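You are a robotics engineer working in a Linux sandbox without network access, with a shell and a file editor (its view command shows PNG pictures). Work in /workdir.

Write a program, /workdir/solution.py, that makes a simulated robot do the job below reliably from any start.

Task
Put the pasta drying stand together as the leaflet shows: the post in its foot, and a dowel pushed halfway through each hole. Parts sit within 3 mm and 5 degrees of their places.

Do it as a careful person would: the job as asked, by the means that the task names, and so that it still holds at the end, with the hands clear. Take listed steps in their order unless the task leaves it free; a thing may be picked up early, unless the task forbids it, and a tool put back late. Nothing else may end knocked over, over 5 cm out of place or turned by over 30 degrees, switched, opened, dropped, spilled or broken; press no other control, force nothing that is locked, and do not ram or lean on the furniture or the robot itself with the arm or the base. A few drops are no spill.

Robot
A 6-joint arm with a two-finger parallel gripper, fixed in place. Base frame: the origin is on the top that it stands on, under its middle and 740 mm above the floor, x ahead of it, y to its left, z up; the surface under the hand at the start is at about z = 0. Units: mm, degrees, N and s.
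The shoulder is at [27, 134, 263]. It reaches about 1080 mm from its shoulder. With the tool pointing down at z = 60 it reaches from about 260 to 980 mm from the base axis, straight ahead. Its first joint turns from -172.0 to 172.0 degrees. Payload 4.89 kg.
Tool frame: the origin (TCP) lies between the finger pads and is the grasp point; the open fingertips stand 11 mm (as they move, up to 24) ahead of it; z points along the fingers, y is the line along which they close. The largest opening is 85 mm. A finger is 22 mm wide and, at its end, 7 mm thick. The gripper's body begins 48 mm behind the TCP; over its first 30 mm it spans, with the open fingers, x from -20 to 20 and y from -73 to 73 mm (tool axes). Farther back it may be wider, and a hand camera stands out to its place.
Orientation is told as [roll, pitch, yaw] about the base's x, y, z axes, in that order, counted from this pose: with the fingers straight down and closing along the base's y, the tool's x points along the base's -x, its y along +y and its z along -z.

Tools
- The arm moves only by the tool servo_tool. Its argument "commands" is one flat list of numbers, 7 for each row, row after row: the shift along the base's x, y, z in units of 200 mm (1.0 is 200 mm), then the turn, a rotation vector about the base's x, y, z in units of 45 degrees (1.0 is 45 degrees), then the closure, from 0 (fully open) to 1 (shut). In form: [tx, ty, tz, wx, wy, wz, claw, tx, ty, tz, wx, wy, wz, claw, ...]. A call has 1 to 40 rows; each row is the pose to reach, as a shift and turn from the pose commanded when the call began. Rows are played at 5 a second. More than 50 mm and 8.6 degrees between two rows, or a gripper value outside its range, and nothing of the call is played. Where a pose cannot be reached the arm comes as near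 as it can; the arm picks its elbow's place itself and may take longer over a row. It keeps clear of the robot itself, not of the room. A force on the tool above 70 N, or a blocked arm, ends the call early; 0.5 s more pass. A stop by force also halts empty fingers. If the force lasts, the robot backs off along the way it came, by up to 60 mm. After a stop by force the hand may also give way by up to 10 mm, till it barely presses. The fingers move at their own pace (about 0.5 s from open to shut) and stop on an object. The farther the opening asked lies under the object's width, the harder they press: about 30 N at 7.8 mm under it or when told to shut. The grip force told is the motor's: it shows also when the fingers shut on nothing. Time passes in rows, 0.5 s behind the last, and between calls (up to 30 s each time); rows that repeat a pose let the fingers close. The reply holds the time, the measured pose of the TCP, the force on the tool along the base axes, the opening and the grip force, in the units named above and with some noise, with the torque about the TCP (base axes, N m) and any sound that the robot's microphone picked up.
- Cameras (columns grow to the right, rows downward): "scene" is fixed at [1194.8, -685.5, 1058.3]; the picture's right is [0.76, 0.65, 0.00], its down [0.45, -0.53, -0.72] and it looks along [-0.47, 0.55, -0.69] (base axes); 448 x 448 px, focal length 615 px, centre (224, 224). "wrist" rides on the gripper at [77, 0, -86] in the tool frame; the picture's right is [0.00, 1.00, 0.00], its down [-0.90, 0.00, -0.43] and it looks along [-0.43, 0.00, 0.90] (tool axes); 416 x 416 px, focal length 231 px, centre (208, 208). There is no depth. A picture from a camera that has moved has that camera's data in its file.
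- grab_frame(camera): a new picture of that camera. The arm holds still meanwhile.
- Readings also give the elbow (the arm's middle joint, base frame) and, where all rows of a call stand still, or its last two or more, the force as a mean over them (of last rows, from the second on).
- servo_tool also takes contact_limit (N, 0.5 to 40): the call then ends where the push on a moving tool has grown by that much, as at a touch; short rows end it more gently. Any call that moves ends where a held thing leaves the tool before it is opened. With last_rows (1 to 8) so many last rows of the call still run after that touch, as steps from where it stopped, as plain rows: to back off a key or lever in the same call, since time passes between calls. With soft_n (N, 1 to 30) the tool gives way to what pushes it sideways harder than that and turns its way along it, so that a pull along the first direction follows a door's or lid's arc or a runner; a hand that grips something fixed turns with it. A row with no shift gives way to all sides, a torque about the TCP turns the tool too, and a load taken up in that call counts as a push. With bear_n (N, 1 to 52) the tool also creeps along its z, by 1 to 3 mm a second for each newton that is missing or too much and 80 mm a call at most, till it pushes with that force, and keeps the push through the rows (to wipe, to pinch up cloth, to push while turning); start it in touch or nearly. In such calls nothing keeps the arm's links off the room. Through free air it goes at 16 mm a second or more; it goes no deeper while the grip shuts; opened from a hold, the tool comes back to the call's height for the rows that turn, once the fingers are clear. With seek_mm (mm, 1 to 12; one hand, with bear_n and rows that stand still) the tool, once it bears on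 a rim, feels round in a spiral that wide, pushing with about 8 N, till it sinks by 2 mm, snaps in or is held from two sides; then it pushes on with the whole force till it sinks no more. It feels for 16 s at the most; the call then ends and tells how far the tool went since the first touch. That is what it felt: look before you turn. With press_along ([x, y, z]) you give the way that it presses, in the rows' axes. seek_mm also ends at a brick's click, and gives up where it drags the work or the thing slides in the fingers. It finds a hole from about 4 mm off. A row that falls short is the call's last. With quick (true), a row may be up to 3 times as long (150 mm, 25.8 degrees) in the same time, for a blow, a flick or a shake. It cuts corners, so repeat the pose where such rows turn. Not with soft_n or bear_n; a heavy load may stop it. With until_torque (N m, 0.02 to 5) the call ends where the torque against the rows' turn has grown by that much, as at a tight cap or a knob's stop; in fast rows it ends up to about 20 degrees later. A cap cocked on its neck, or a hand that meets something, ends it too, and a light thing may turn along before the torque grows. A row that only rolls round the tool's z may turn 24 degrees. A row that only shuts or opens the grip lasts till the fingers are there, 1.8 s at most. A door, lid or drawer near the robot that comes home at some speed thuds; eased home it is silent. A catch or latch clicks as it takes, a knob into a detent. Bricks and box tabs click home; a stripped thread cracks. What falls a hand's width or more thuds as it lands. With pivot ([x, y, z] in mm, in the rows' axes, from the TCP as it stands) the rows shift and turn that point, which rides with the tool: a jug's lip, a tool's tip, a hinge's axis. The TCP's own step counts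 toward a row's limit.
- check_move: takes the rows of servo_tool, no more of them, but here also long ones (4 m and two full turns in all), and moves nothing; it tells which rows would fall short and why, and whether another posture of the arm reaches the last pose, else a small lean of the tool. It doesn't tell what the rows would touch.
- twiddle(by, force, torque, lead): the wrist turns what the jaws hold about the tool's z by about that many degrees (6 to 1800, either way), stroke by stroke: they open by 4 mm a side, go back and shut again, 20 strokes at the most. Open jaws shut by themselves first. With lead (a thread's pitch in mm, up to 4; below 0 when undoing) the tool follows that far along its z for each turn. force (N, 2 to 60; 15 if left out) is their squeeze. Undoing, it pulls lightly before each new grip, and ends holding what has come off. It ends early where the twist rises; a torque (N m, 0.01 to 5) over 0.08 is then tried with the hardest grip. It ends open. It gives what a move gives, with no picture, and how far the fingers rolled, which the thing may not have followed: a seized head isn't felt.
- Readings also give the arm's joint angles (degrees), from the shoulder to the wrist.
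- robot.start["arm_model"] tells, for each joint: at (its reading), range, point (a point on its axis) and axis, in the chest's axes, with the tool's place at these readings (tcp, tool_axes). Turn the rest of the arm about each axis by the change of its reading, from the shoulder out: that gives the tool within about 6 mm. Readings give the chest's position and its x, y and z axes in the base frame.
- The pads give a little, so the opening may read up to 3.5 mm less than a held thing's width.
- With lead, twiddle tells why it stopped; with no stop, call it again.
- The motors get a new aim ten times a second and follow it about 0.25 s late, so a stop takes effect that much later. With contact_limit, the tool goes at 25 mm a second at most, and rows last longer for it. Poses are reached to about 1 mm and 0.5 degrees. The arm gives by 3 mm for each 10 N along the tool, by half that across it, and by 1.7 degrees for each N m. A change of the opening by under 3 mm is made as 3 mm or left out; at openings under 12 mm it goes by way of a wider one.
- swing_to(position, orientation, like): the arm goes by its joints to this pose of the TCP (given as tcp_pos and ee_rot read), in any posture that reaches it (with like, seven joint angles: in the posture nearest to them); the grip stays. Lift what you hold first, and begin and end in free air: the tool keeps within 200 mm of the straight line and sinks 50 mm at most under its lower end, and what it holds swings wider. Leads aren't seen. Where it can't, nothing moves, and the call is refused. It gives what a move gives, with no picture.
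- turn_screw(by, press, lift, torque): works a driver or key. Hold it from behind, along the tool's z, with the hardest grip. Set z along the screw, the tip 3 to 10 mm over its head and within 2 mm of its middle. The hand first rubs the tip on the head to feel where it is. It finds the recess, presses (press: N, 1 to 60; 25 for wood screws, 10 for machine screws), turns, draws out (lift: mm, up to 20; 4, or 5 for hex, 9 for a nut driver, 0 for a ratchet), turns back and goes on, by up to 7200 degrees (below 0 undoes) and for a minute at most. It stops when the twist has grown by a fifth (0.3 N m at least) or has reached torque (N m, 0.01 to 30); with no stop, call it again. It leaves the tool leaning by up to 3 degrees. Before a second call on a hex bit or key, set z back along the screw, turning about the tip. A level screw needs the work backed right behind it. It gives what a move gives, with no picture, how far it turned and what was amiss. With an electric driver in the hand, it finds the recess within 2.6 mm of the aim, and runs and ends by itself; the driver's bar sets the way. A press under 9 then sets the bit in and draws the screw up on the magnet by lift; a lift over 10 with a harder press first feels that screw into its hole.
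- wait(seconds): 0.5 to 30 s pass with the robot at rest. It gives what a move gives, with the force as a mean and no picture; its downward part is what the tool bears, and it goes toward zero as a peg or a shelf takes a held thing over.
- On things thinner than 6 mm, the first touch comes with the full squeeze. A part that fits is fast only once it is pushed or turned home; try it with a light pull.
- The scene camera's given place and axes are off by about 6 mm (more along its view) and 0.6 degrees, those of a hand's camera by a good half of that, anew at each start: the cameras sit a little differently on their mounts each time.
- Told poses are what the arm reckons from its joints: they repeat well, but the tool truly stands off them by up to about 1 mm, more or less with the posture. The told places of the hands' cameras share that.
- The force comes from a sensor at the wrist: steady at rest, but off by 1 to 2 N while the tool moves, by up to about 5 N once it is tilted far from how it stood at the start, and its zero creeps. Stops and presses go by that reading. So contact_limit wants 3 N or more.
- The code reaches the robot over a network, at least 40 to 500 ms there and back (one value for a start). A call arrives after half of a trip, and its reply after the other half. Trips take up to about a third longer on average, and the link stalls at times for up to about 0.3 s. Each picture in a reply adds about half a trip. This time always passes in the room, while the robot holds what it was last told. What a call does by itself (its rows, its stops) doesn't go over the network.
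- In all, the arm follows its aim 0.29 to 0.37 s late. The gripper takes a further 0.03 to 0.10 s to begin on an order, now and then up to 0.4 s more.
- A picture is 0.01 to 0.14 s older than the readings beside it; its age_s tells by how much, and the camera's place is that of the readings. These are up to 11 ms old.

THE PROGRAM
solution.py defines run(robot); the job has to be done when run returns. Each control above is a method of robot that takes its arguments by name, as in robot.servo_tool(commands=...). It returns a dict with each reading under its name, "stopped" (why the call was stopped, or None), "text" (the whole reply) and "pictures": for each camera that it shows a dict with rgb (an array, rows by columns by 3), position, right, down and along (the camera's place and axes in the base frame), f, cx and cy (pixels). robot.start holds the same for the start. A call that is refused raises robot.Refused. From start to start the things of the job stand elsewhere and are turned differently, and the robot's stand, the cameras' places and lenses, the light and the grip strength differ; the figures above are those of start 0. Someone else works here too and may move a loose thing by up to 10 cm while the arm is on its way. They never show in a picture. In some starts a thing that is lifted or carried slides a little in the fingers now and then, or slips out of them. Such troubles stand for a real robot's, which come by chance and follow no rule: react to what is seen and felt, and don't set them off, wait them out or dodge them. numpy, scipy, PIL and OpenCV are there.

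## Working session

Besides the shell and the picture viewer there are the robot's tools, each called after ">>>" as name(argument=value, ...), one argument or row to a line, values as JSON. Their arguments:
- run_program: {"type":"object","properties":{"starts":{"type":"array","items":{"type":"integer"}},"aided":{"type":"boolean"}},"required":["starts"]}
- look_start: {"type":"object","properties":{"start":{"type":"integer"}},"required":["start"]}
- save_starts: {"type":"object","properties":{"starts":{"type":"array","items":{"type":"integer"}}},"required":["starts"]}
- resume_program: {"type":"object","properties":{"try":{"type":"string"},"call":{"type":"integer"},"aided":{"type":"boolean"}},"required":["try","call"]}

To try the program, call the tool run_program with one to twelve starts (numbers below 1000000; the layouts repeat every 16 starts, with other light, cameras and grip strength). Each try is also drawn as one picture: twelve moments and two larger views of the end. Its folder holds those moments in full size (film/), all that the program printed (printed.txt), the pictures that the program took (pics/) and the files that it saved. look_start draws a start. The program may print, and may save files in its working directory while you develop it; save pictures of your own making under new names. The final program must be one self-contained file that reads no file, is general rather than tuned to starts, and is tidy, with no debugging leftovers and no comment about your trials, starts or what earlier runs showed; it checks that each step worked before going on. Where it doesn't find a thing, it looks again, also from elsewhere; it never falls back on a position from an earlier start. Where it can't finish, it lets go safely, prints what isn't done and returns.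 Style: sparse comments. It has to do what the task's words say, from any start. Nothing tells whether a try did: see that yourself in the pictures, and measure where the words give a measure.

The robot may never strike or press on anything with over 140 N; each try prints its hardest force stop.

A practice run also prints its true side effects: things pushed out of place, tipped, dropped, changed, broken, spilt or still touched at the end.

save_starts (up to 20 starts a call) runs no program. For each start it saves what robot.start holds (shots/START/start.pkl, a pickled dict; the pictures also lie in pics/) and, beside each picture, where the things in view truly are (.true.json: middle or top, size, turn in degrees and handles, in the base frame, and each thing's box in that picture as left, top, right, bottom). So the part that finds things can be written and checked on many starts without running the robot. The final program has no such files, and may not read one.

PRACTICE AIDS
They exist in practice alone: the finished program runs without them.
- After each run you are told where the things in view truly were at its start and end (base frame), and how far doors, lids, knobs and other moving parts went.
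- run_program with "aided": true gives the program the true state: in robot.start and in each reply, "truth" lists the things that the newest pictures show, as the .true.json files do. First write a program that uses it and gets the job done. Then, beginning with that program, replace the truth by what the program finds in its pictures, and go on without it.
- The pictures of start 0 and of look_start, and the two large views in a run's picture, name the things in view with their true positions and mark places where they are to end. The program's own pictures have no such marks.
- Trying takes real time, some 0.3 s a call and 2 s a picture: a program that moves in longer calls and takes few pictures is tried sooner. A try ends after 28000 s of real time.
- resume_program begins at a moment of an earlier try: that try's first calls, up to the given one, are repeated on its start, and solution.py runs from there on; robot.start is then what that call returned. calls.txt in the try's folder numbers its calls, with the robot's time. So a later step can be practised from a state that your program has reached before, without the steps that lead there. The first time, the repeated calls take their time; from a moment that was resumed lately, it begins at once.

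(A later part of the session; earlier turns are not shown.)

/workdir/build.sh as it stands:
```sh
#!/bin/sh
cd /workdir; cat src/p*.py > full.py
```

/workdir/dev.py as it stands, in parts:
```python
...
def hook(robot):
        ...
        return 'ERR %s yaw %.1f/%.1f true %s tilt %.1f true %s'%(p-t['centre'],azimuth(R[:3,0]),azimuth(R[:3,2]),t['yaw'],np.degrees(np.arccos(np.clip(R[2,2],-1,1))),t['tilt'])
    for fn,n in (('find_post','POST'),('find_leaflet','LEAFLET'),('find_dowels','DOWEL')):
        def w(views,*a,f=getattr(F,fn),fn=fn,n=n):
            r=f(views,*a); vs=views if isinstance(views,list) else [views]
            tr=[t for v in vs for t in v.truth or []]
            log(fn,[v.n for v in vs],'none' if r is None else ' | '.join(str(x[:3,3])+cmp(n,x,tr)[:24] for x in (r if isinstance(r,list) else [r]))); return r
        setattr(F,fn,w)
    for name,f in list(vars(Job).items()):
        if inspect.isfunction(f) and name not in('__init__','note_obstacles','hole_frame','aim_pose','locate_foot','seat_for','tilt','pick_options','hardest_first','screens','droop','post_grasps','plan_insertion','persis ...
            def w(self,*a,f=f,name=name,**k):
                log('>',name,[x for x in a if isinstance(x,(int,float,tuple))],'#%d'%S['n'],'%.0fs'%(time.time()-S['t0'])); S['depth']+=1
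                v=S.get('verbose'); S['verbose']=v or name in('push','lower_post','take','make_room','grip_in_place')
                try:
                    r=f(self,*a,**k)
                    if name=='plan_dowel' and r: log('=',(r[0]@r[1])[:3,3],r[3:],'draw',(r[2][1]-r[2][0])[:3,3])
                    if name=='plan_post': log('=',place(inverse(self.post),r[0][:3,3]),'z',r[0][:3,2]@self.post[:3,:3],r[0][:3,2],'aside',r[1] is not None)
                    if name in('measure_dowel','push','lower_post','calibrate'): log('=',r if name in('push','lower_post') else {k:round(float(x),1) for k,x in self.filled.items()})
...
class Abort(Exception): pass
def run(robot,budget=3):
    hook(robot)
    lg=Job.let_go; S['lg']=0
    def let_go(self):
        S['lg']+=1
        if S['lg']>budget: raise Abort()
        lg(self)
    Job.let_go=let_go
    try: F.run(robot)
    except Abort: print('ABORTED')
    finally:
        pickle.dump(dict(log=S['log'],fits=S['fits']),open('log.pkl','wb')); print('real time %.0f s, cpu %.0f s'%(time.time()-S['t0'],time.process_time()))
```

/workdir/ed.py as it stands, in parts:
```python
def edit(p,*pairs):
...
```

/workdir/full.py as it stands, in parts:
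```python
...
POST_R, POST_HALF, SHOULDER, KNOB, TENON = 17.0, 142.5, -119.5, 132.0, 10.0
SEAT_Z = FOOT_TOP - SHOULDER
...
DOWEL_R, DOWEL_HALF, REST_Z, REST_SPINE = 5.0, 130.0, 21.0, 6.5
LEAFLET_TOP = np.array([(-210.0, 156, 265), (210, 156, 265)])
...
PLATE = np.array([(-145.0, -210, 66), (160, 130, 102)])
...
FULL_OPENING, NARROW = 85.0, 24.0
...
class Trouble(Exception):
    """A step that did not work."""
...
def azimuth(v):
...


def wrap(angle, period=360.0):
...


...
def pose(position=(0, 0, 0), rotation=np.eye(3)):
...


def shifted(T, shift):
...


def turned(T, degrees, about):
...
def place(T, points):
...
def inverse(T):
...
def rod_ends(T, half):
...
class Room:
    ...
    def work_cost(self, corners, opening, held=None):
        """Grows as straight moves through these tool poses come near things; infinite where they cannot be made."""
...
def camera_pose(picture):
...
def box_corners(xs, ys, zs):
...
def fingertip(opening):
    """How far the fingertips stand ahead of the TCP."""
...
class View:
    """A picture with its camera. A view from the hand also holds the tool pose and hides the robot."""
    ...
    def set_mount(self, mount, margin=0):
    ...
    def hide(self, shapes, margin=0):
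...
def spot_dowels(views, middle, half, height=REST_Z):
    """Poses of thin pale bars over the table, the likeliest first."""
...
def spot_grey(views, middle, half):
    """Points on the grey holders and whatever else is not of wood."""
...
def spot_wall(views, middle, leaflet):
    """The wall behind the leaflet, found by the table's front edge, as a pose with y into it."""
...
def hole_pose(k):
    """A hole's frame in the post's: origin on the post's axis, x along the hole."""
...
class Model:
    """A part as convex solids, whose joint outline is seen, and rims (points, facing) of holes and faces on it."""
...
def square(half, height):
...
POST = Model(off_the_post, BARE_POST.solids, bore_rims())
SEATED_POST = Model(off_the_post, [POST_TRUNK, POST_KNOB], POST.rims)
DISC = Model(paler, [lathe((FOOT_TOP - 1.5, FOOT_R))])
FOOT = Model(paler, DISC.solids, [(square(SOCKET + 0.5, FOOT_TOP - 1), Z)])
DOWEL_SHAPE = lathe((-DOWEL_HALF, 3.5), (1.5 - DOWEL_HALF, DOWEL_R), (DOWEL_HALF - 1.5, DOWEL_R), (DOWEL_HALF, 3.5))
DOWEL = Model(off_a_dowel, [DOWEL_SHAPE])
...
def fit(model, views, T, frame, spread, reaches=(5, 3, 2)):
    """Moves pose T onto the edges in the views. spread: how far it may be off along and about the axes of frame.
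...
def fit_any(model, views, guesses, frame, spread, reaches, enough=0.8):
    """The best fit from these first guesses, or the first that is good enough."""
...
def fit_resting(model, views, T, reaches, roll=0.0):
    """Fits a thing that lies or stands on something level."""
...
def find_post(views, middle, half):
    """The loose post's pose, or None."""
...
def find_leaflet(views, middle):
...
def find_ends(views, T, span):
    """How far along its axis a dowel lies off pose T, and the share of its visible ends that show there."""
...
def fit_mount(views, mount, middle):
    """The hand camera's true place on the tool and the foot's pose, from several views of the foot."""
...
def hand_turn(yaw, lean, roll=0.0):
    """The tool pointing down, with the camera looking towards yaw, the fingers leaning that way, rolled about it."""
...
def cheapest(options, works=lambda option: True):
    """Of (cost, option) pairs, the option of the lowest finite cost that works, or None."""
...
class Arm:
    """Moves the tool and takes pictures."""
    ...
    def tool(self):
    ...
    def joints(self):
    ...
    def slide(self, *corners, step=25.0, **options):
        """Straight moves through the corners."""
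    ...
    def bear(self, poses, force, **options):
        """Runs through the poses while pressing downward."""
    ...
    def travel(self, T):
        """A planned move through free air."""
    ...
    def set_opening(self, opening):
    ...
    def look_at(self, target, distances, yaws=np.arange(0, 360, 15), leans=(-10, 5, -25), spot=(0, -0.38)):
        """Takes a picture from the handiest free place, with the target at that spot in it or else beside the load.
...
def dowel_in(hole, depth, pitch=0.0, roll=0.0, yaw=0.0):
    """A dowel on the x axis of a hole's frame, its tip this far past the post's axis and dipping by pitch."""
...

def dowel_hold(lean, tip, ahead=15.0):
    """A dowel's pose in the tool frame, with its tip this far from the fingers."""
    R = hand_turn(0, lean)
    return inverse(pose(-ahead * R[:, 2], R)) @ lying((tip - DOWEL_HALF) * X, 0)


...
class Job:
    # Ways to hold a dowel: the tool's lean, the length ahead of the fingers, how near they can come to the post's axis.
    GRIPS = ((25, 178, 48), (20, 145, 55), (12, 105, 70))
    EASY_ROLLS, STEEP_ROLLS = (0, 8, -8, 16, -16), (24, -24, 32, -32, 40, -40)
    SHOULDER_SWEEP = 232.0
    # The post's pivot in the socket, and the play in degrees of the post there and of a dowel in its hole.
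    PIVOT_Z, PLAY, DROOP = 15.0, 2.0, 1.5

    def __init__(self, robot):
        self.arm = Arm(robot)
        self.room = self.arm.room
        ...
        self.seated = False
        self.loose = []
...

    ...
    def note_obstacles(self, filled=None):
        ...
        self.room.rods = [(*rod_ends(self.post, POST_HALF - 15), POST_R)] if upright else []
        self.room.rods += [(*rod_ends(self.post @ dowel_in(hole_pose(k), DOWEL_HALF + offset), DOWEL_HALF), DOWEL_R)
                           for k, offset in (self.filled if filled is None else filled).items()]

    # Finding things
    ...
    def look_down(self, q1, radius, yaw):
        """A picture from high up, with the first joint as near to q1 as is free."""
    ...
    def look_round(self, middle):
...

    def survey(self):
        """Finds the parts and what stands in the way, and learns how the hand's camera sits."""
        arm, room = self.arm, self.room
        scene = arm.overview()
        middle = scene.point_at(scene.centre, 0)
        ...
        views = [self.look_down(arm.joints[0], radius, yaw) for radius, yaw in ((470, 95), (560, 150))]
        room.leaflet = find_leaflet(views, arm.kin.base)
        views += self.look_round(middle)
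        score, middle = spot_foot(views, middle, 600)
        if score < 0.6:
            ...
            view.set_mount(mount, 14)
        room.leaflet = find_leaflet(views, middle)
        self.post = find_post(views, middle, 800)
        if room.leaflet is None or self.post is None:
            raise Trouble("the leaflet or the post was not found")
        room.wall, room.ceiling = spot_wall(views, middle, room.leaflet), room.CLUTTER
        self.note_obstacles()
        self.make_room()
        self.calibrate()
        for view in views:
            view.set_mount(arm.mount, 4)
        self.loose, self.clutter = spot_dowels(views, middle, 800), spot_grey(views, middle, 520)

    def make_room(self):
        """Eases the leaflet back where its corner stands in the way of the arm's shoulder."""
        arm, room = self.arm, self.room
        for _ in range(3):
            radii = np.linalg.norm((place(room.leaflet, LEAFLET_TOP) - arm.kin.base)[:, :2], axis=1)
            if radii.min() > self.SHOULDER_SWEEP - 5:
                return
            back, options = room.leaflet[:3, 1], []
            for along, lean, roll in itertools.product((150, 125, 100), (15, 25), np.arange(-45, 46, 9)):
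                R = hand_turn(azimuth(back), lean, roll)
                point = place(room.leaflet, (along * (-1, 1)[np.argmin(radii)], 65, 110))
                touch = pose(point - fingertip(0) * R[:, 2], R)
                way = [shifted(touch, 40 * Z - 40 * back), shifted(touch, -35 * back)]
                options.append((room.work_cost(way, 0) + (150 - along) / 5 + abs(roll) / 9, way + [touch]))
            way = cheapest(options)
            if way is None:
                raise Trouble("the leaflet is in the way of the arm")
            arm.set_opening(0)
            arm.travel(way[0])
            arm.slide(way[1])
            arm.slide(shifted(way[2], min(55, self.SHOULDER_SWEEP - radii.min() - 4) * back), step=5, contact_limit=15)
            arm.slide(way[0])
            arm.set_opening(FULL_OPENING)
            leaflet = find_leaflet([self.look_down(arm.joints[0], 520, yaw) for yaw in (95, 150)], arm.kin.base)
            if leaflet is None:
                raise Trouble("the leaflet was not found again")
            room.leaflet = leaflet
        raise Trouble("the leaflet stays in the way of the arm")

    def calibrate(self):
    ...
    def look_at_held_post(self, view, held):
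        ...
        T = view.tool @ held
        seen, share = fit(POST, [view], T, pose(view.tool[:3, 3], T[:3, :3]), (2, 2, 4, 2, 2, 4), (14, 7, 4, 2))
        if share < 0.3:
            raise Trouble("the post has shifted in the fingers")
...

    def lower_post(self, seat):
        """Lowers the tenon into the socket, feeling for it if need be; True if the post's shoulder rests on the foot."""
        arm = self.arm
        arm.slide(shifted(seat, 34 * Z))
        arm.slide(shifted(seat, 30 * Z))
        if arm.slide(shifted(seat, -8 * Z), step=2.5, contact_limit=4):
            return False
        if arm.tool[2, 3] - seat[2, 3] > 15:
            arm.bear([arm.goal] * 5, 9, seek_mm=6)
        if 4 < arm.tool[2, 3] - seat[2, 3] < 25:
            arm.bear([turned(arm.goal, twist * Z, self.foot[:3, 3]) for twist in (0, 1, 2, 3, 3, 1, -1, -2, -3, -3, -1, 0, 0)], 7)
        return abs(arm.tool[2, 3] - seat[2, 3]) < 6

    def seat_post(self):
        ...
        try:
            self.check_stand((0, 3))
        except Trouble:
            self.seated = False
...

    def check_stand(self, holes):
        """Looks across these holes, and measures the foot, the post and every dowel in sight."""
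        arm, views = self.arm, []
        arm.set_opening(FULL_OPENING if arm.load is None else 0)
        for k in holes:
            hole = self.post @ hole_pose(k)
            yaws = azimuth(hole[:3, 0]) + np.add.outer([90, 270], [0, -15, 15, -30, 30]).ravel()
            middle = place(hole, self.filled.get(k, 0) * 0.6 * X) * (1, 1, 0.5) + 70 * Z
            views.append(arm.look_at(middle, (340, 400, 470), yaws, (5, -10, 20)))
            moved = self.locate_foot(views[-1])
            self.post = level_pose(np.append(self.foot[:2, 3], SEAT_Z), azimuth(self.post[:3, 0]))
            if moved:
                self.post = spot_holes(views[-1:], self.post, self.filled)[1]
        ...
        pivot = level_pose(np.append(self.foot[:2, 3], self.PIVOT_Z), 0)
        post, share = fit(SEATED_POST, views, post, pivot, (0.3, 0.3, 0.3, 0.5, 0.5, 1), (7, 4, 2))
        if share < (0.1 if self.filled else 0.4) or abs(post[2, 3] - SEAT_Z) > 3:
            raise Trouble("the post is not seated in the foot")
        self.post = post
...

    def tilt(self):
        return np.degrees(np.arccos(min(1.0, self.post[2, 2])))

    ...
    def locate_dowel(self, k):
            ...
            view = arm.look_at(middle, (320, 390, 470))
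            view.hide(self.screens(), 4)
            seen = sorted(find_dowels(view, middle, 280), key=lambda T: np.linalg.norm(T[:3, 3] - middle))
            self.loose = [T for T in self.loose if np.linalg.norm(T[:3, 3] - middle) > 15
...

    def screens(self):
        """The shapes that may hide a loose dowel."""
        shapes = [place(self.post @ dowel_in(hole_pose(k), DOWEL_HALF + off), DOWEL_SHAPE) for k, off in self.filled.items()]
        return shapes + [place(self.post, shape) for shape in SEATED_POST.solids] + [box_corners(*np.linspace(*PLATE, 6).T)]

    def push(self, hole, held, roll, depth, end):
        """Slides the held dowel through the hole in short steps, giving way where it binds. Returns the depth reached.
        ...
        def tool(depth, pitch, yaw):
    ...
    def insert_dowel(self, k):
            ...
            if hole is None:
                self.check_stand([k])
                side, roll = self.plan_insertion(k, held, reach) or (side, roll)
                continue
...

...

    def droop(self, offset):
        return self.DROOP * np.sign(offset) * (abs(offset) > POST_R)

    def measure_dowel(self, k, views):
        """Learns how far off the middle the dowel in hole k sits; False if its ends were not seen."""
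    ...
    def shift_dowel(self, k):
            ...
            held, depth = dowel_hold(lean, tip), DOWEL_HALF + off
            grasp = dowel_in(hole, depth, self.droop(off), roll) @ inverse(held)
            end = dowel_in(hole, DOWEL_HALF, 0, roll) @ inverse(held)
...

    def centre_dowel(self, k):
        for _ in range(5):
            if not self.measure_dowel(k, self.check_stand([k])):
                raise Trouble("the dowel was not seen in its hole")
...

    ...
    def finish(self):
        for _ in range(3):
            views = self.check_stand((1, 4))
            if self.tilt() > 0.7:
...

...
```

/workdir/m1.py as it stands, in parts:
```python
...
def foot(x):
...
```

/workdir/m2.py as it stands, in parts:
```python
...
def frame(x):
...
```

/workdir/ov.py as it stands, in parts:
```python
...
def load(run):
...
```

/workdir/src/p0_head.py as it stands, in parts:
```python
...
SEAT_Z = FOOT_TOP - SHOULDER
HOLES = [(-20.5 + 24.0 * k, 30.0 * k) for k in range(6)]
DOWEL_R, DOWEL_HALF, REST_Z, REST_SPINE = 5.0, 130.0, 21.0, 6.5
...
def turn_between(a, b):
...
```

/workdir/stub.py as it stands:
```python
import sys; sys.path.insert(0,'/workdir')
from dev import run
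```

View /workdir/view/a.png

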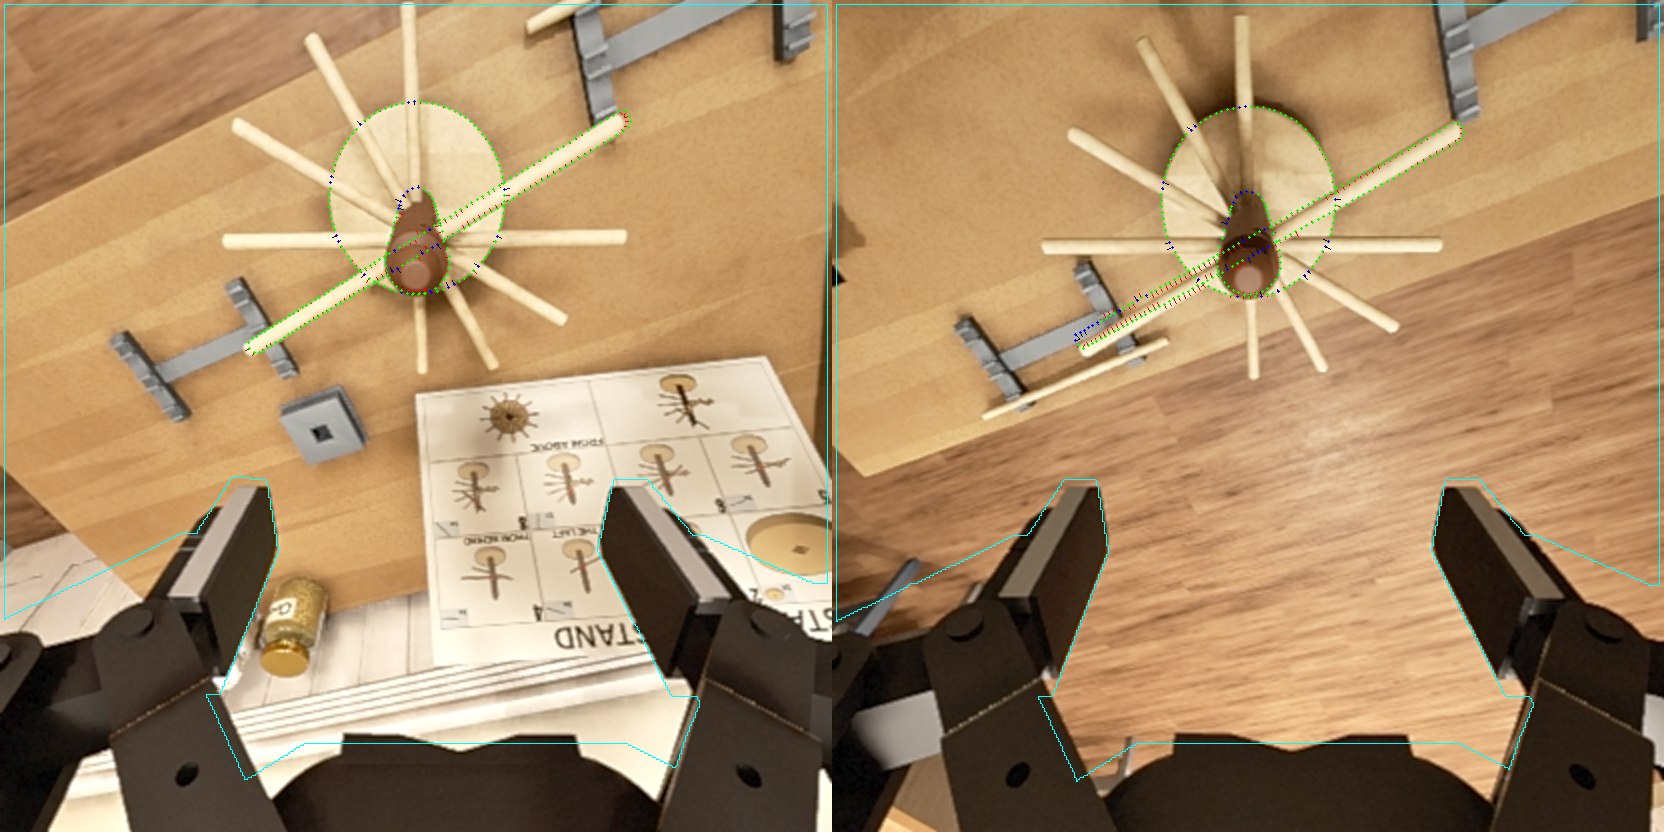

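```bash
cd /workdir && cat ed.py && python - <<'E'
from ed import edit
edit('src/p7_job.py',
('''        self.room.rods += [(*rod_ends(self.post @ dowel_in(hole_pose(k), DOWEL_HALF + offset), DOWEL_HALF), DOWEL_R)
                           for k, offset in (self.filled if filled is None else filled).items()]
''','''        self.room.rods += [(*rod_ends(self.post @ seated_dowel(*entry), DOWEL_HALF), DOWEL_R)
                           for entry in (self.filled if filled is None else filled).items()]
'''),
('''def dowel_hold(''','''def droop(offset):
    """How far a dowel that sits off the middle of its hole tips over, in degrees."""
    return 1.5 * np.sign(offset) * (abs(offset) > POST_R)


def seated_dowel(k, offset):
    """The pose in the post's frame of a dowel that lies in hole k."""
    return dowel_in(shifted(hole_pose(k), -0.3 * Z), DOWEL_HALF + offset, droop(offset))


def dowel_hold('''),
('''    # The post's pivot in the socket, and the play in degrees of the post there and of a dowel in its hole.
    PIVOT_Z, PLAY, DROOP = 15.0, 2.0, 1.5
''','''    # The height of the post's pivot in the socket, and its play there in degrees.
    PIVOT_Z, PLAY = 15.0, 2.0
'''),
('''    def survey(self):
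        """Finds the parts and what stands in the way, and learns how the hand's camera sits."""
        arm, room = self.arm, self.room
''','''    def find_layout(self):
        """Finds the foot, the post, the leaflet and the wall. Returns the views that show them."""
        arm, room = self.arm, self.room
'''),
('''        room.leaflet = find_leaflet(views, arm.kin.base)
        views += self.look_round(middle)
''','''        if room.leaflet is None:
            room.leaflet = find_leaflet(views, arm.kin.base)
        views += self.look_round(middle)
'''),
('''        room.leaflet = find_leaflet(views, middle)
        self.post = find_post(views, middle, 800)
        if room.leaflet is None or self.post is None:
            raise Trouble("the leaflet or the post was not found")
        room.wall, room.ceiling = spot_wall(views, middle, room.leaflet), room.CLUTTER
        self.note_obstacles()
        self.make_room()
        self.calibrate()
        for view in views:
            view.set_mount(arm.mount, 4)
        self.loose, self.clutter = spot_dowels(views, middle, 800), spot_grey(views, middle, 520)

    def make_room(self):
        """Eases the leaflet back where its corner stands in the way of the arm's shoulder."""
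        arm, room = self.arm, self.room
        for _ in range(3):
            radii = np.linalg.norm((place(room.leaflet, LEAFLET_TOP) - arm.kin.base)[:, :2], axis=1)
            if radii.min() > self.SHOULDER_SWEEP - 5:
                return
            back, options = room.leaflet[:3, 1], []
            for along, lean, roll in itertools.product((150, 125, 100), (15, 25), np.arange(-45, 46, 9)):
                R = hand_turn(azimuth(back), lean, roll)
                point = place(room.leaflet, (along * (-1, 1)[np.argmin(radii)], 65, 110))
                touch = pose(point - fingertip(0) * R[:, 2], R)
                way = [shifted(touch, 40 * Z - 40 * back), shifted(touch, -35 * back)]
                options.append((room.work_cost(way, 0) + (150 - along) / 5 + abs(roll) / 9, way + [touch]))
            way = cheapest(options)
            if way is None:
                raise Trouble("the leaflet is in the way of the arm")
            arm.set_opening(0)
            arm.travel(way[0])
            arm.slide(way[1])
            arm.slide(shifted(way[2], min(55, self.SHOULDER_SWEEP - radii.min() - 4) * back), step=5, contact_limit=15)
            arm.slide(way[0])
            arm.set_opening(FULL_OPENING)
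            leaflet = find_leaflet([self.look_down(arm.joints[0], 520, yaw) for yaw in (95, 150)], arm.kin.base)
            if leaflet is None:
                raise Trouble("the leaflet was not found again")
            room.leaflet = leaflet
        raise Trouble("the leaflet stays in the way of the arm")
''','''        leaflet, self.post = find_leaflet(views, middle), find_post(views, middle, 800)
        if leaflet is None or self.post is None:
            raise Trouble("the leaflet or the post was not found")
        room.leaflet, room.wall, room.ceiling = leaflet, spot_wall(views, middle, leaflet), room.CLUTTER
        self.note_obstacles()
        return views

    def survey(self):
        """Finds the parts and what stands in the way, and learns how the hand's camera sits."""
        for _ in range(3):
            views = self.find_layout()
            if not self.make_room():
                break
        self.calibrate()
        for view in views:
            view.set_mount(self.arm.mount, 4)
        middle = self.foot[:3, 3]
        self.loose, self.clutter = spot_dowels(views, middle, 800), spot_grey(views, middle, 520)

    def make_room(self):
        """Eases the leaflet back if its corner stands in the way of the arm's shoulder; False if it does not."""
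        arm, room = self.arm, self.room
        radii = np.linalg.norm((place(room.leaflet, LEAFLET_TOP) - arm.kin.base)[:, :2], axis=1)
        if radii.min() > self.SHOULDER_SWEEP - 5:
            return False
        back, options = room.leaflet[:3, 1], []
        for along, lean, roll in itertools.product((150, 125, 100), (15, 25), np.arange(-45, 46, 9)):
            R = hand_turn(azimuth(back), lean, roll)
            point = place(room.leaflet, (along * (-1, 1)[np.argmin(radii)], 65, 110))
            touch = pose(point - fingertip(0) * R[:, 2], R)
            way = [shifted(touch, 40 * Z - 40 * back), shifted(touch, -35 * back)]
            options.append((room.work_cost(way, 0) + (150 - along) / 5 + abs(roll) / 9, way + [touch]))
        way = cheapest(options)
        if way is None:
            raise Trouble("the leaflet is in the way of the arm")
        arm.set_opening(0)
        arm.travel(way[0])
        arm.slide(way[1])
        arm.slide(shifted(way[2], min(55, self.SHOULDER_SWEEP - radii.min() - 4) * back), step=5, contact_limit=15)
        arm.slide(way[0])
        arm.set_opening(FULL_OPENING)
        return True
'''),
('''        seen, share = fit(POST, [view], T, pose(view.tool[:3, 3], T[:3, :3]), (2, 2, 4, 2, 2, 4), (14, 7, 4, 2))
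''','''        frame, spread = pose(view.tool[:3, 3], T[:3, :3]), (2, 2, 4, 2, 2, 4)
        slid = [turned(T, tilt * view.tool[:3, 1], frame[:3, 3]) @ pose(slip * Z)
                for tilt in (0, 4, -4) for slip in (0, -6, 6, -12, 12)]
        (seen, share), other = (fit_any(POST, [view], guesses, frame, spread, (14, 7, 4, 2)) for guesses in (slid[:1], slid))
        if other[1] > share + 0.1:
            seen, share = other
'''),
('''    def lower_post(self, seat):
        """Lowers the tenon into the socket, feeling for it if need be; True if the post's shoulder rests on the foot."""
        arm = self.arm
        arm.slide(shifted(seat, 34 * Z))
        arm.slide(shifted(seat, 30 * Z))
        if arm.slide(shifted(seat, -8 * Z), step=2.5, contact_limit=4):
            return False
        if arm.tool[2, 3] - seat[2, 3] > 15:
            arm.bear([arm.goal] * 5, 9, seek_mm=6)
        if 4 < arm.tool[2, 3] - seat[2, 3] < 25:
            arm.bear([turned(arm.goal, twist * Z, self.foot[:3, 3]) for twist in (0, 1, 2, 3, 3, 1, -1, -2, -3, -3, -1, 0, 0)], 7)
        return abs(arm.tool[2, 3] - seat[2, 3]) < 6
''','''    def wriggle(self, seat):
        """Twists the post to and fro on the socket, ever wider, until it sinks."""
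        arm = self.arm

        def twist(*angles):
            arm.bear([turned(arm.goal, angle * Z, self.foot[:3, 3]) for angle in angles], 7)
            return arm.tool[2, 3]

        top = twist(0, 0, 0)
        for swing in (2, -4, 6, -8, 10, -12, 6):
            if twist(*np.linspace(0, swing, abs(swing) + 1), swing) < max(top - 3, seat[2, 3] + 3):
                twist(*np.sign(swing) * np.array([0, -0.5, -1, -1, -1.5, -2, -2, -1.5, -1, -1, -1, -1]))
                return

    def lower_post(self, seat):
        """Lowers the tenon into the socket, feeling for it if need be; True if the post's shoulder rests on the foot."""
        arm = self.arm
        arm.slide(shifted(seat, 45 * Z))
        if arm.slide(shifted(seat, -15 * Z), step=2.5, contact_limit=4):
            return False
        touch = arm.tool[2, 3]
        for feel in ("twist", "seek", "twist", None):
            if abs(arm.tool[2, 3] - seat[2, 3]) < 5 or arm.tool[2, 3] < touch - 18:
                return True
            if feel == "twist":
                self.wriggle(seat)
            elif feel == "seek":
                arm.bear([arm.goal] * 5, 9, seek_mm=6)
        return False
'''),
('''            self.check_stand((0, 3))
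''','''            self.check_stand(2)
'''),
('''    def check_stand(self, holes):
        """Looks across these holes, and measures the foot, the post and every dowel in sight."""
        arm, views = self.arm, []
        arm.set_opening(FULL_OPENING if arm.load is None else 0)
        for k in holes:
            hole = self.post @ hole_pose(k)
            yaws = azimuth(hole[:3, 0]) + np.add.outer([90, 270], [0, -15, 15, -30, 30]).ravel()
            middle = place(hole, self.filled.get(k, 0) * 0.6 * X) * (1, 1, 0.5) + 70 * Z
            views.append(arm.look_at(middle, (340, 400, 470), yaws, (5, -10, 20)))
''','''    def check_stand(self, count=1):
        """Looks down on the stand from so many sides, and measures the foot and the post. Returns the views."""
        arm, views, yaws = self.arm, [], np.arange(0, 360, 15)
        arm.set_opening(FULL_OPENING if arm.load is None else 0)
        for _ in range(count):
            leans = (5, -10, 20) if self.filled else (20, 5, -10)
            views.append(arm.look_at(np.append(self.foot[:2, 3], 180), (360, 420, 490), yaws, leans, (0, -0.27)))
            yaws = yaws[np.abs(wrap(yaws - azimuth(arm.tool[:3, 0]))) > 250 / max(count, 2)]
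'''),
('''        post, share = fit(SEATED_POST, views, post, pivot, (0.3, 0.3, 0.3, 0.5, 0.5, 1), (7, 4, 2))
        if share < (0.1 if self.filled else 0.4) or abs(post[2, 3] - SEAT_Z) > 3:
''','''        spread = (0.3, 0.3, 0.3, 0.5, 0.5, 1)
        post, share = fit(SEATED_POST, views, post, pivot, spread, (7, 4, 2))
        if self.filled:
            post, share = fit(Model(off_a_dowel, self.stand_shapes()), views, post, pivot, spread, (5, 3, 2))
        if share < 0.35:
'''),
('''    def tilt(self):
''','''    def stand_shapes(self):
        return SEATED_POST.solids + [place(seated_dowel(*entry), DOWEL_SHAPE) for entry in self.filled.items()]

    def tilt(self):
'''),
('''            view.hide(self.screens(), 4)
''','''            view.hide([place(self.post, shape) for shape in self.stand_shapes()] + [box_corners(*PLATE.T)], 4)
'''),
('''    def screens(self):
        """The shapes that may hide a loose dowel."""
        shapes = [place(self.post @ dowel_in(hole_pose(k), DOWEL_HALF + off), DOWEL_SHAPE) for k, off in self.filled.items()]
        return shapes + [place(self.post, shape) for shape in SEATED_POST.solids] + [box_corners(*np.linspace(*PLATE, 6).T)]

''',''),
('''                self.check_stand([k])
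                side, roll''','''                self.check_stand()
                side, roll'''),
('''    def droop(self, offset):
        return self.DROOP * np.sign(offset) * (abs(offset) > POST_R)

''',''),
('''        hole = self.post @ hole_pose(k)
        guess = dowel_in(shifted(hole, -0.3 * Z), DOWEL_HALF + self.filled[k], self.droop(self.filled[k]))
        dowel = fit(DOWEL, views, guess, hole, (0.01, 0.1, 0.1, 0.01, 0.05, 1), (5, 3, 2))[0]
        shift, ends = find_ends(views, dowel, 40)
        if ends > 0.7:
            self.filled[k] = place(inverse(hole) @ dowel, shift * Z)[0]
''','''        hole = self.post @ hole_pose(k)
        dowel = self.post @ seated_dowel(k, self.filled[k])
        dowel = fit(DOWEL, views, dowel, hole, (0.01, 0.1, 0.1, 0.01, 0.05, 0.5), (2.5, 2))[0]
        shift, ends = find_ends(views, dowel, 40)
        if ends > 0.7:
            self.filled[k] += shift
'''),
('self.droop(off)','droop(off)'),
('''            if not self.measure_dowel(k, self.check_stand([k])):''','''            if not self.measure_dowel(k, self.check_stand()):'''),
('views = self.check_stand((1, 4))','views = self.check_stand(2)'),
)
E
./build.sh; grep -n "def fit_any" -A10 full.py | head -12; sed -n 1,40p t_route.py
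```

```text
def edit(p,*pairs):
    p='/workdir/'+p; s=open(p).read()
    for a,b in pairs:
        assert s.count(a)==1,(p,a,s.count(a))
        s=s.replace(a,b)
    open(p,'w').write(s)
707:def fit_any(model, views, guesses, frame, spread, reaches, enough=0.8):
708-    """The best fit from these first guesses, or the first that is good enough."""
709-    best = (None, -1.0)
710-    for T in guesses:
711-        best = max(best, fit(model, views, T, frame, spread, reaches), key=lambda pair: pair[1])
712-        if best[1] > enough:
713-            break
714-    return best
715-
716-
717-def fit_resting(model, views, T, reaches, roll=0.0):
from feas import *
from types import SimpleNamespace
np.set_printoptions(precision=1,suppress=True,linewidth=220)
def job(i,filled=()):
    L,r=room(i); J=Job(SimpleNamespace(start=start(i))); J.room=J.arm.room=r; r.ceiling=r.CLUTTER
    f=L['round foot'][0]; J.foot=level_pose([*f['centre'][:2],0],f['yaw']); J.post=shifted(J.foot,SEAT_Z*Z); J.filled={k:0 for k in filled}; J.seated=True
    J.loose=[lying(np.array(d['centre'],float),d['yaw']) for d in L['dowel']]
    J.note_obstacles(); return J
if __name__=='__main__':
    J=job(0,range(3)); r=J.room
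    D=[d for d in J.loose if d[0,3]<500]
    dowel,held,lift,_,_=J.plan_dowel(3,D); g=dowel@inverse(held); print(g[:3,3],g[:3,2])
    for b in (0,55,100,150):
        q=K.solve(drawn_back(g,b)); print(b,q,r.clearance(q,30),r.clearance(q,30,working=True))
    q=K.solve(drawn_back(g,55))[0]
    print(r.route(J.arm.joints,q,30) is not None)
```

```bash
cd /workdir && cat > t_meas.py <<'E'
from ov import *
from types import SimpleNamespace
import time
run=sys.argv[1]; d,V=load(run)
for f in d['fits']:
    if f[0]=='SEATED_POST' and 'check_stand' in f[8]:
        vs=[view(V,n) for n in f[1]]; tr=vs[-1].truth
        post0=f[2]; foot=np.array([x for x in tr if x['name']=='round foot'][0]['centre'],float)
        po=[x for x in tr if x['name']=='drilled post'][0]
        true={}
        for x in tr:
            if x['name']=='dowel' and x['centre'][2]>100:
                k=int(round((x['centre'][2]-127)/24)); true[k]=(np.array(x['centre'])-foot)@(post0@hole_pose(k))[:3,0]*1
        true={k:float((np.array(x['centre'])-foot)[:2]@(post0@hole_pose(k))[:2,0]) for x in tr if x['name']=='dowel' and x['centre'][2]>100 for k in [int(round((x['centre'][2]-127)/24))]}
        if not true: continue
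        J=Job.__new__(Job); J.room=SimpleNamespace(); J.filled={k:(0 if abs(o)<10 else o+2) for k,o in true.items()}
        t=time.time()
        post,s0=fit(SEATED_POST,vs,post0,f[3],f[4],(7,4,2))
        post,s=fit(Model(off_a_dowel,J.stand_shapes()),vs,post,f[3],f[4],(5,3,2)); J.post=post
        ok=[J.measure_dowel(k,vs) for k in sorted(true)]
        print(f[1],'share %.2f %.2f tilt %.2f'%(s0,s,J.tilt()),' '.join('%5.1f/%5.1f%s'%(J.filled[k],true[k],' ' if o else '!') for k,o in zip(sorted(true),ok)),'%.1fs'%(time.time()-t))
E
python t_meas.py runs/025_start78
```

```text
[153] share 0.79 0.74 tilt 0.37   0.5/ -0.4  0.1s
[186] share 0.76 0.78 tilt 0.39   1.0/  0.9   42.5/ 42.7  0.1s
[200] share 0.75 0.67 tilt 0.32   1.0/  0.9   -0.2/ -1.0  0.1s
[233] share 0.69 0.83 tilt 0.35   1.8/  0.9   -0.8/ -1.0  -44.6/-44.8  0.1s
[247] share 0.59 0.79 tilt 0.33   1.5/  0.9   -1.0/ -2.0    0.2/ -0.8  0.1s
[278] share 0.63 0.75 tilt 0.76   0.8/  0.9   -1.2/ -0.8    0.5/  2.0   43.4/ 44.9  0.1s
[293] share 0.62 0.73 tilt 0.39   1.2/  0.9   -0.8/ -0.8    2.2/  2.0   -1.0/ -0.4  0.1s
[327] share 0.43 0.77 tilt 0.03   0.0/  0.9!  -1.5/ -1.0    1.0/  1.4   -4.8/ -4.1    4.0/  3.1  0.1s
[340] share 0.58 0.75 tilt 0.81   1.5/  0.9    0.0/ -1.0    1.2/  1.4   -4.0/ -4.4    0.5/  0.0  0.1s
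```

```bash
cd /workdir && python - <<'E'
from ov import *
d,V=load('runs/025_start78')
M=[(n,inverse(t)@camera_pose(p),p.get('age_s'),p) for n,(p,m,t,o) in V.items() if t is not None]
M0=M[0][1]
Ms=np.array([np.r_[(m-M0)[:3,3],turn_between(M0,m)] for n,m,a,p in M]); Ms-=np.median(Ms,0)
print(Ms.std(0),np.abs(Ms).max(0))
for (n,m,a,p),e in zip(M,Ms):
    if n in (153,186,200,233,247,278,293,327,340): print(n,e,a)
print({k:v for k,v in M[-1][3].items() if k not in('rgb','truth')})
E
```

```text
[0.54 0.42 0.24 0.09 0.11 0.04] [1.27 1.33 0.79 0.24 0.21 0.11]
153 [ 0.42 -0.03 -0.23  0.   -0.11  0.02] 0.108
186 [ 0.02  0.23 -0.04  0.   -0.11 -0.04] 0.102
200 [ 0.34 -0.2  -0.07  0.02 -0.07 -0.08] 0.087
233 [ 0.46  0.19 -0.04  0.03 -0.16 -0.05] 0.078
247 [ 0.31 -0.13  0.07  0.02 -0.14  0.03] 0.096
278 [ 0.   -0.48  0.06 -0.18  0.07  0.05] 0.079
293 [-0.56 -0.91 -0.1  -0.18  0.14 -0.03] 0.079
327 [ 0.09  0.4   0.01  0.08 -0.03 -0.02] 0.076
340 [-0.32 -1.16  0.23 -0.19  0.01  0.05] 0.093
{'position': array([ 558.9, -244.1,  517.2]), 'right': array([ 0.94, -0.35,  0.  ]), 'down': array([-0.31, -0.81,  0.51]), 'along': array([-0.18, -0.47, -0.86]), 'f': 230.8, 'cx': 208.0, 'cy': 208.0, 'age_s': 0.093, 'n': 340}
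```

```bash
cd /workdir && cat > solution.py <<'E'
import sys; sys.path.insert(0,'/workdir')
from full import *
np.set_printoptions(precision=2,suppress=True,linewidth=200)
def run(robot):
    arm=Arm(robot); arm.room.ceiling=100
    M=arm.mount
    def d(T,U): return np.r_[(U-T)[:3,3],turn_between(T,U)]
    for p,yaw in (((500,0,420),40),((600,250,400),-60),((450,-100,450),100),((700,100,380),0),((520,150,380),-90)):
        T=pose(p,hand_turn(yaw,5)); arm.travel(T)
        print('reply',d(T,arm.tool),arm.reply['time_s'])
        r=robot.grab_frame(camera='wrist'); print('pic  ',d(T,camera_pose(r['pictures']['wrist'])@inverse(M)),r['pictures']['wrist']['age_s'])
        for i in range(3):
            arm.reply=robot.wait(seconds=0.5); print('wait ',d(T,arm.tool),arm.reply['time_s'])
        arm.goal=T if False else arm.goal
E
```

```text
(no output)
```

>>> run_program(
  starts=[0],
  aided=true,
)

```text
start 0: the program ran to its end; ended at 42 s after 26 calls; force stops 0; side effects: none; picture: runs/026_start0/film.png
truly, at the start (base frame, mm): round foot middle [587.0, 197.0, 14.0], turned 179.0 degrees; drilled post middle [648.0, -54.0, 17.0], turned 46.0 degrees; dowel middle [344.0, 51.0, 21.0], turned 20.0 degrees; dowel middle [327.0, 95.0, 21.0], turned 20.0 degrees; dowel middle [312.0, 137.0, 21.0], turned 20.0 degrees; dowel middle [851.0, -8.0, 21.0], turned 1.0 degrees; dowel middle [850.0, 39.0, 21.0], turned 1.0 degrees; dowel middle [850.0, 84.0, 21.0], turned 1.0 degrees; leaflet middle [241.0, 337.0, 133.0], turned -2.0 degrees; dowel rest middle [327.0, 94.0, 11.0], turned 20.0 degrees; post block middle [740.0, 205.0, 13.0], turned 0.0 degrees
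truly, at the end (base frame, mm): round foot middle [587.0, 197.0, 14.0], turned 179.0 degrees; drilled post middle [648.0, -54.0, 17.0], turned 46.0 degrees; dowel middle [344.0, 51.0, 21.0], turned 20.0 degrees; dowel middle [327.0, 95.0, 21.0], turned 20.0 degrees; dowel middle [312.0, 137.0, 21.0], turned 20.0 degrees; dowel middle [851.0, -8.0, 21.0], turned 1.0 degrees; dowel middle [850.0, 39.0, 21.0], turned 1.0 degrees; dowel middle [850.0, 84.0, 21.0], turned 1.0 degrees; dowel rest middle [327.0, 94.0, 11.0], turned 20.0 degrees; post block middle [740.0, 205.0, 13.0], turned 0.0 degrees; leaflet middle [241.0, 337.0, 133.0], turned -2.0 degrees
reply [ 0.   -0.5  -0.5   0.08  0.06 -0.19] 2.6
pic   [ 0.03  0.07 -0.32  0.09  0.1  -0.23] 0.025
wait  [ 0.   -0.4  -0.6   0.01  0.14 -0.19] 4.2
wait  [ 0.   -0.4  -0.6   0.01  0.14 -0.19] 5.4
wait  [ 0.   -0.4  -0.6   0.01  0.14 -0.19] 6.7
reply [-0.3   0.1   0.1   0.04  0.14 -0.11] 11.0
pic   [-0.94 -0.55  0.13  0.03  0.19 -0.09] 0.039
wait  [-0.3   0.1   0.2   0.12  0.19 -0.01] 12.6
wait  [-0.3   0.1   0.2   0.12  0.19 -0.01] 13.8
wait  [-0.3   0.1   0.2   0.12  0.19 -0.01] 15.0
reply [0.   0.5  0.1  0.1  0.02 0.1 ] 21.6
pic   [-0.64  1.49  0.29  0.18  0.09  0.03] 0.033
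wait  [ 0.    0.5   0.1   0.1   0.02 -0.  ] 23.2
wait  [ 0.    0.5   0.1   0.1   0.02 -0.  ] 24.5
wait  [ 0.    0.5   0.1   0.1   0.02 -0.  ] 25.7
reply [ 0.4  0.  -0.2 -0.   0.2  0.3] 30.0
pic   [ 0.24 -0.51  0.11  0.01  0.2   0.26] 0.027
wait  [ 0.3 -0.2 -0.2 -0.   0.2  0.3] 31.6
wait  [ 0.3 -0.2 -0.2 -0.   0.2  0.3] 32.8
wait  [ 0.3 -0.2 -0.2 -0.   0.2  0.3] 34.0
reply [ 0.3  0.  -0.2  0.1  0.   0.2] 38.2
pic   [-0.93 -0.51  0.1   0.    0.12  0.22] 0.021
wait  [ 0.4  0.  -0.2  0.1  0.   0.3] 39.8
wait  [ 0.4  0.  -0.2  0.1  0.   0.3] 41.0
wait  [ 0.4  0.  -0.2  0.1  0.   0.3] 42.2
```

```bash
cd /workdir && cp stub.py solution.py && cat > t_pose.py <<'E'
from ov import *
import full as F
for run in sys.argv[1:]:
    d,V=load(run)
    ns=sorted(V); M0=None
    wr=[n for n in ns if V[n][2] is not None]
    M0=inverse(V[wr[0]][2])@camera_pose(V[wr[0]][0])
    # calibration views: those just before the mount changes
    ch=[i for i in range(1,len(wr)) if not np.allclose(V[wr[i]][1],V[wr[i-1]][1])][0]
    cal=wr[ch-8:ch]; tr=[x for x in V[cal[-1]][0]['truth'] if x['name']=='round foot'][0]
    for hyp in (0,1):
        def mk(n,m):
            p,_,t,o=V[n]; return View(p,m,t if hyp==0 else camera_pose(p)@inverse(M0),o)
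        vs=[mk(n,M0) for n in cal]
        m,foot,share=fit_mount(vs,M0,np.r_[tr['centre'][:2],0.])
        res=[]
        for v in vs:
            v.set_mount(m); T,s=fit_resting(FOOT,[v],foot,(3,2),roll=1); res.append((T-foot)[:2,3])
        print(run,hyp,'share %.3f'%share,'scatter',np.std(res,0),'err',foot[:2,3]-tr['centre'][:2])
        out=[]
        for f in d['fits']:
            if f[0]=='SEATED_POST' and 'check_stand' in f[8]:
                for n in f[1]:
                    v=mk(n,m); ft=fit_resting(DISC,[v],pose(f[3][:3,3]*(1,1,0)),(3,2))[0]
                    P=shifted(f[2],(ft-f[3])[:3,3]*(1,1,0)); piv=pose(ft[:3,3]+15*Z)
                    P,s=fit(SEATED_POST,[v],P,piv,f[4],(7,4,2)); tf=[x for x in v.truth if x['name']=='round foot'][0]['centre']
                    out.append(np.r_[ft[:2,3]-tf[:2],np.degrees(P[:2,2])])
        if out: print('    stand rms',np.sqrt(np.mean(np.square(out),0)),'std',np.std(out,0))
E
python t_pose.py runs/025_start78 runs/025_start73 runs/025_start82 runs/025_start71 runs/023_start58 2>&1 | tail -30
```

```text
runs/025_start78 0 share 0.896 scatter [0.26 0.22] err [-0.1  -0.24]
Traceback (most recent call last):
  File "/workdir/t_pose.py", line 26, in <module>
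    P,s=fit(SEATED_POST,[v],P,piv,f[4],(7,4,2)); tf=[x for x in v.truth if x['name']=='round foot'][0]['centre']
                                                                ^^^^^^^
AttributeError: 'View' object has no attribute 'truth'
```

```bash
cd /workdir && sed -i 's/for x in v.truth if/for x in V[n][0]["truth"] if/' t_pose.py && python t_pose.py runs/025_start78 runs/025_start73 runs/025_start82 runs/025_start71 runs/023_start58 2>&1 | tail -30
```

```text
runs/025_start78 0 share 0.896 scatter [0.26 0.22] err [-0.1  -0.24]
    stand rms [0.52 0.58 0.16 0.15] std [0.44 0.58 0.16 0.15]
runs/025_start78 1 share 0.899 scatter [0.25 0.17] err [-0.13 -0.11]
    stand rms [0.57 0.27 0.16 0.17] std [0.28 0.25 0.14 0.17]
runs/025_start73 0 share 0.920 scatter [0.16 0.14] err [ 0.28 -0.2 ]
    stand rms [0.33 0.51 0.11 0.08] std [0.3  0.22 0.07 0.05]
runs/025_start73 1 share 0.920 scatter [0.15 0.18] err [-0.58 -0.55]
    stand rms [0.99 0.71 0.13 0.1 ] std [0.5  0.21 0.12 0.05]
runs/025_start82 0 share 0.931 scatter [0.15 0.18] err [0.07 0.08]
    stand rms [0.55 0.3  0.33 0.11] std [0.53 0.3  0.15 0.1 ]
runs/025_start82 1 share 0.935 scatter [0.14 0.14] err [-0.94  0.26]
    stand rms [0.74 0.47 0.33 0.13] std [0.42 0.32 0.17 0.12]
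runs/025_start71 0 share 0.917 scatter [0.18 0.23] err [-0.12  0.02]
    stand rms [0.55 0.46 0.08 0.2 ] std [0.21 0.38 0.07 0.09]
runs/025_start71 1 share 0.912 scatter [0.09 0.23] err [0.72 0.41]
    stand rms [0.9  0.2  0.07 0.15] std [0.15 0.15 0.06 0.09]
runs/023_start58 0 share 0.966 scatter [0.16 0.12] err [-0.22 -0.46]
    stand rms [0.26 0.38 0.35 0.25] std [0.22 0.37 0.13 0.21]
runs/023_start58 1 share 0.968 scatter [0.14 0.17] err [-0.92 -0.87]
    stand rms [0.82 0.77 0.38 0.24] std [0.22 0.25 0.17 0.21]
```

```bash
cd /workdir && sed -i 's/-20.5 + 24.0/-19.6 + 24.0/' src/p0_head.py && ./build.sh && python t_meas.py runs/025_start78 && sed 's/; J.post=post$/; J.post=fit(SEATED_POST,vs,post0,f[3],f[4],(7,4,2))[0]/' t_meas.py > t_meas2.py && python t_meas2.py runs/025_start78
```

```text
[153] share 0.79 0.75 tilt 0.39   0.8/ -0.4  0.1s
[186] share 0.76 0.76 tilt 0.40   1.2/  0.9   42.5/ 42.7  0.1s
[200] share 0.75 0.68 tilt 0.32   1.5/  0.9    0.0/ -1.0  0.1s
[233] share 0.69 0.82 tilt 0.29   1.8/  0.9   -1.0/ -1.0  -44.3/-44.8  0.1s
[247] share 0.59 0.79 tilt 0.30   1.8/  0.9   -1.0/ -2.0    0.2/ -0.8  0.1s
[278] share 0.63 0.76 tilt 0.73   1.0/  0.9   -1.5/ -0.8    0.5/  2.0   43.4/ 44.9  0.1s
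[293] share 0.62 0.72 tilt 0.37   1.0/  0.9   -0.8/ -0.8    2.2/  2.0   -0.8/ -0.4  0.1s
[327] share 0.43 0.77 tilt 0.07   0.0/  0.9!  -1.5/ -1.0    0.8/  1.4   -4.5/ -4.1    3.8/  3.1  0.1s
[340] share 0.58 0.76 tilt 0.75   0.8/  0.9   -0.2/ -1.0    1.0/  1.4   -4.2/ -4.4    0.5/  0.0  0.1s
[153] share 0.79 0.75 tilt 0.25   0.8/ -0.4  0.1s
[186] share 0.76 0.76 tilt 0.23   1.2/  0.9   42.5/ 42.7  0.1s
[200] share 0.75 0.68 tilt 0.22   1.0/  0.9   -0.5/ -1.0  0.1s
[233] share 0.69 0.82 tilt 0.24   2.0/  0.9   -0.8/ -1.0  -44.3/-44.8  0.1s
[247] share 0.59 0.79 tilt 0.16   1.8/  0.9   -1.0/ -2.0    0.2/ -0.8  0.1s
[278] share 0.63 0.76 tilt 0.14   1.8/  0.9   -0.5/ -0.8    1.5/  2.0   43.9/ 44.9  0.1s
[293] share 0.62 0.72 tilt 0.15   1.5/  0.9    0.0/ -0.8    2.8/  2.0   -0.8/ -0.4  0.1s
[327] share 0.43 0.77 tilt 0.41   0.0/  0.9!  -1.5/ -1.0    0.8/  1.4   -4.8/ -4.1    4.0/  3.1  0.1s
[340] share 0.58 0.76 tilt 0.15   1.5/  0.9    1.0/ -1.0    1.8/  1.4   -4.0/ -4.4    0.0/  0.0  0.1s
```

```bash
cd /workdir && python - <<'E'
from ed import edit
edit('src/p7_job.py',
('''        spread = (0.3, 0.3, 0.3, 0.5, 0.5, 1)
        post, share = fit(SEATED_POST, views, post, pivot, spread, (7, 4, 2))
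        if self.filled:
            post, share = fit(Model(off_a_dowel, self.stand_shapes()), views, post, pivot, spread, (5, 3, 2))
''','''        post, share = fit(SEATED_POST, views, post, pivot, (0.3, 0.3, 0.3, 0.5, 0.5, 1), (7, 4, 2))
        if self.filled:
            stand = Model(off_a_dowel, self.stand_shapes())
            post, share = fit(stand, views, post, pivot, (0.3, 0.3, 0.1, 0.05, 0.05, 1), (5, 3, 2))
'''))
edit('dev.py',("def run(robot,budget=3):","def run(robot,budget=6):"),("'screens','droop',","'stand_shapes',"))
E
./build.sh; (timeout 550 python sim.py 0 2 4 6 > s1.txt 2>&1 &) ; timeout 550 python sim.py 7 9 10 14 > s2.txt 2>&1; cat s1.txt s2.txt
```

```text
  dowels done 14s
L 0 (180, -12)/130 (180, 24)/130 (180, 0)/90 (180, 0)/90 (180, 0)/130 (180, 0)/130 rows 2689 22s
  dowels done 9s
L 2 (180, 0)/35 (0, 0)/90 (0, 0)/35 (0, 0)/90 (0, 0)/35 (0, 0)/130 rows 2609 14s
  dowels done 7s
L 4 (180, 0)/35 (180, 0)/90 (180, 0)/35 (180, 0)/35 (180, 0)/130 (0, 0)/130 rows 2696 12s
  dowels done 13s
L 7 (0, 0)/90 (180, 0)/35 (0, 0)/35 (180, 0)/130 (0, 0)/130 (180, 0)/130 rows 2798 22s
  dowels done 11s
L 9 (180, 0)/35 (0, 0)/130 (0, 0)/35 (0, 0)/35 (0, 0)/130 (0, 0)/130 rows 2763 16s
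  dowels done 10s
L 10 (180, 0)/130 (180, 0)/130 (180, -12)/130 (180, 0)/130 (0, 0)/130 (0, 0)/130 rows 2500 17s
  dowels done 24s
L 14 (0, 0)/90 (180, 0)/90 (0, 0)/90 (0, 0)/130 (0, 0)/130 (0, -24)/130 rows 2688 33s
```

```bash
cd /workdir && sleep 20; tail -5 s1.txt; (timeout 550 python sim.py 1 3 5 8 > s1.txt 2>&1 &) ; timeout 550 python sim.py 11 12 13 15 > s2.txt 2>&1; sleep 15; grep -v "dowels done" s1.txt s2.txt
```

```text
L 2 (180, 0)/35 (0, 0)/90 (0, 0)/35 (0, 0)/90 (0, 0)/35 (0, 0)/130 rows 2609 14s
  dowels done 7s
L 4 (180, 0)/35 (180, 0)/90 (180, 0)/35 (180, 0)/35 (180, 0)/130 (0, 0)/130 rows 2696 12s
  dowels done 59s
L 6 (180, 0)/130 (0, 0)/90 (0, 0)/35 (0, 0)/130 (0, 0)/35 (0, 0)/90 rows 2893 66s
s1.txt:L 1 (0, 0)/35 (0, 0)/35 (0, 0)/35 (180, 0)/130 (180, 0)/130 (180, 0)/130 rows 2712 19s
s1.txt:L 3 (0, 0)/130 (0, 0)/130 (0, 0)/130 (0, 0)/130 (0, 0)/130 (180, 24)/130 rows 2574 18s
s1.txt:L 5 (0, 0)/90 (180, 0)/130 (180, 0)/130 (0, 0)/90 (180, 0)/90 (180, 0)/90 rows 2873 37s
s2.txt:L 11 (0, 0)/35 (0, 0)/35 (0, 0)/90 (0, 0)/130 (0, 0)/130 (0, -12)/130 rows 2701 17s
s2.txt:L 12 (180, 0)/90 (0, 0)/90 (180, 0)/130 (0, 0)/130 (0, 0)/130 (0, 0)/130 rows 2769 22s
s2.txt:L 13 (0, 0)/130 (180, 0)/130 (180, 0)/130 (0, 0)/130 (0, 0)/130 (180, 12)/130 rows 2582 18s
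s2.txt:L 15 (0, 0)/90 (0, 0)/90 (180, 0)/90 (180, 0)/130 (0, 0)/130 (180, 0)/130 rows 2726 16s
```

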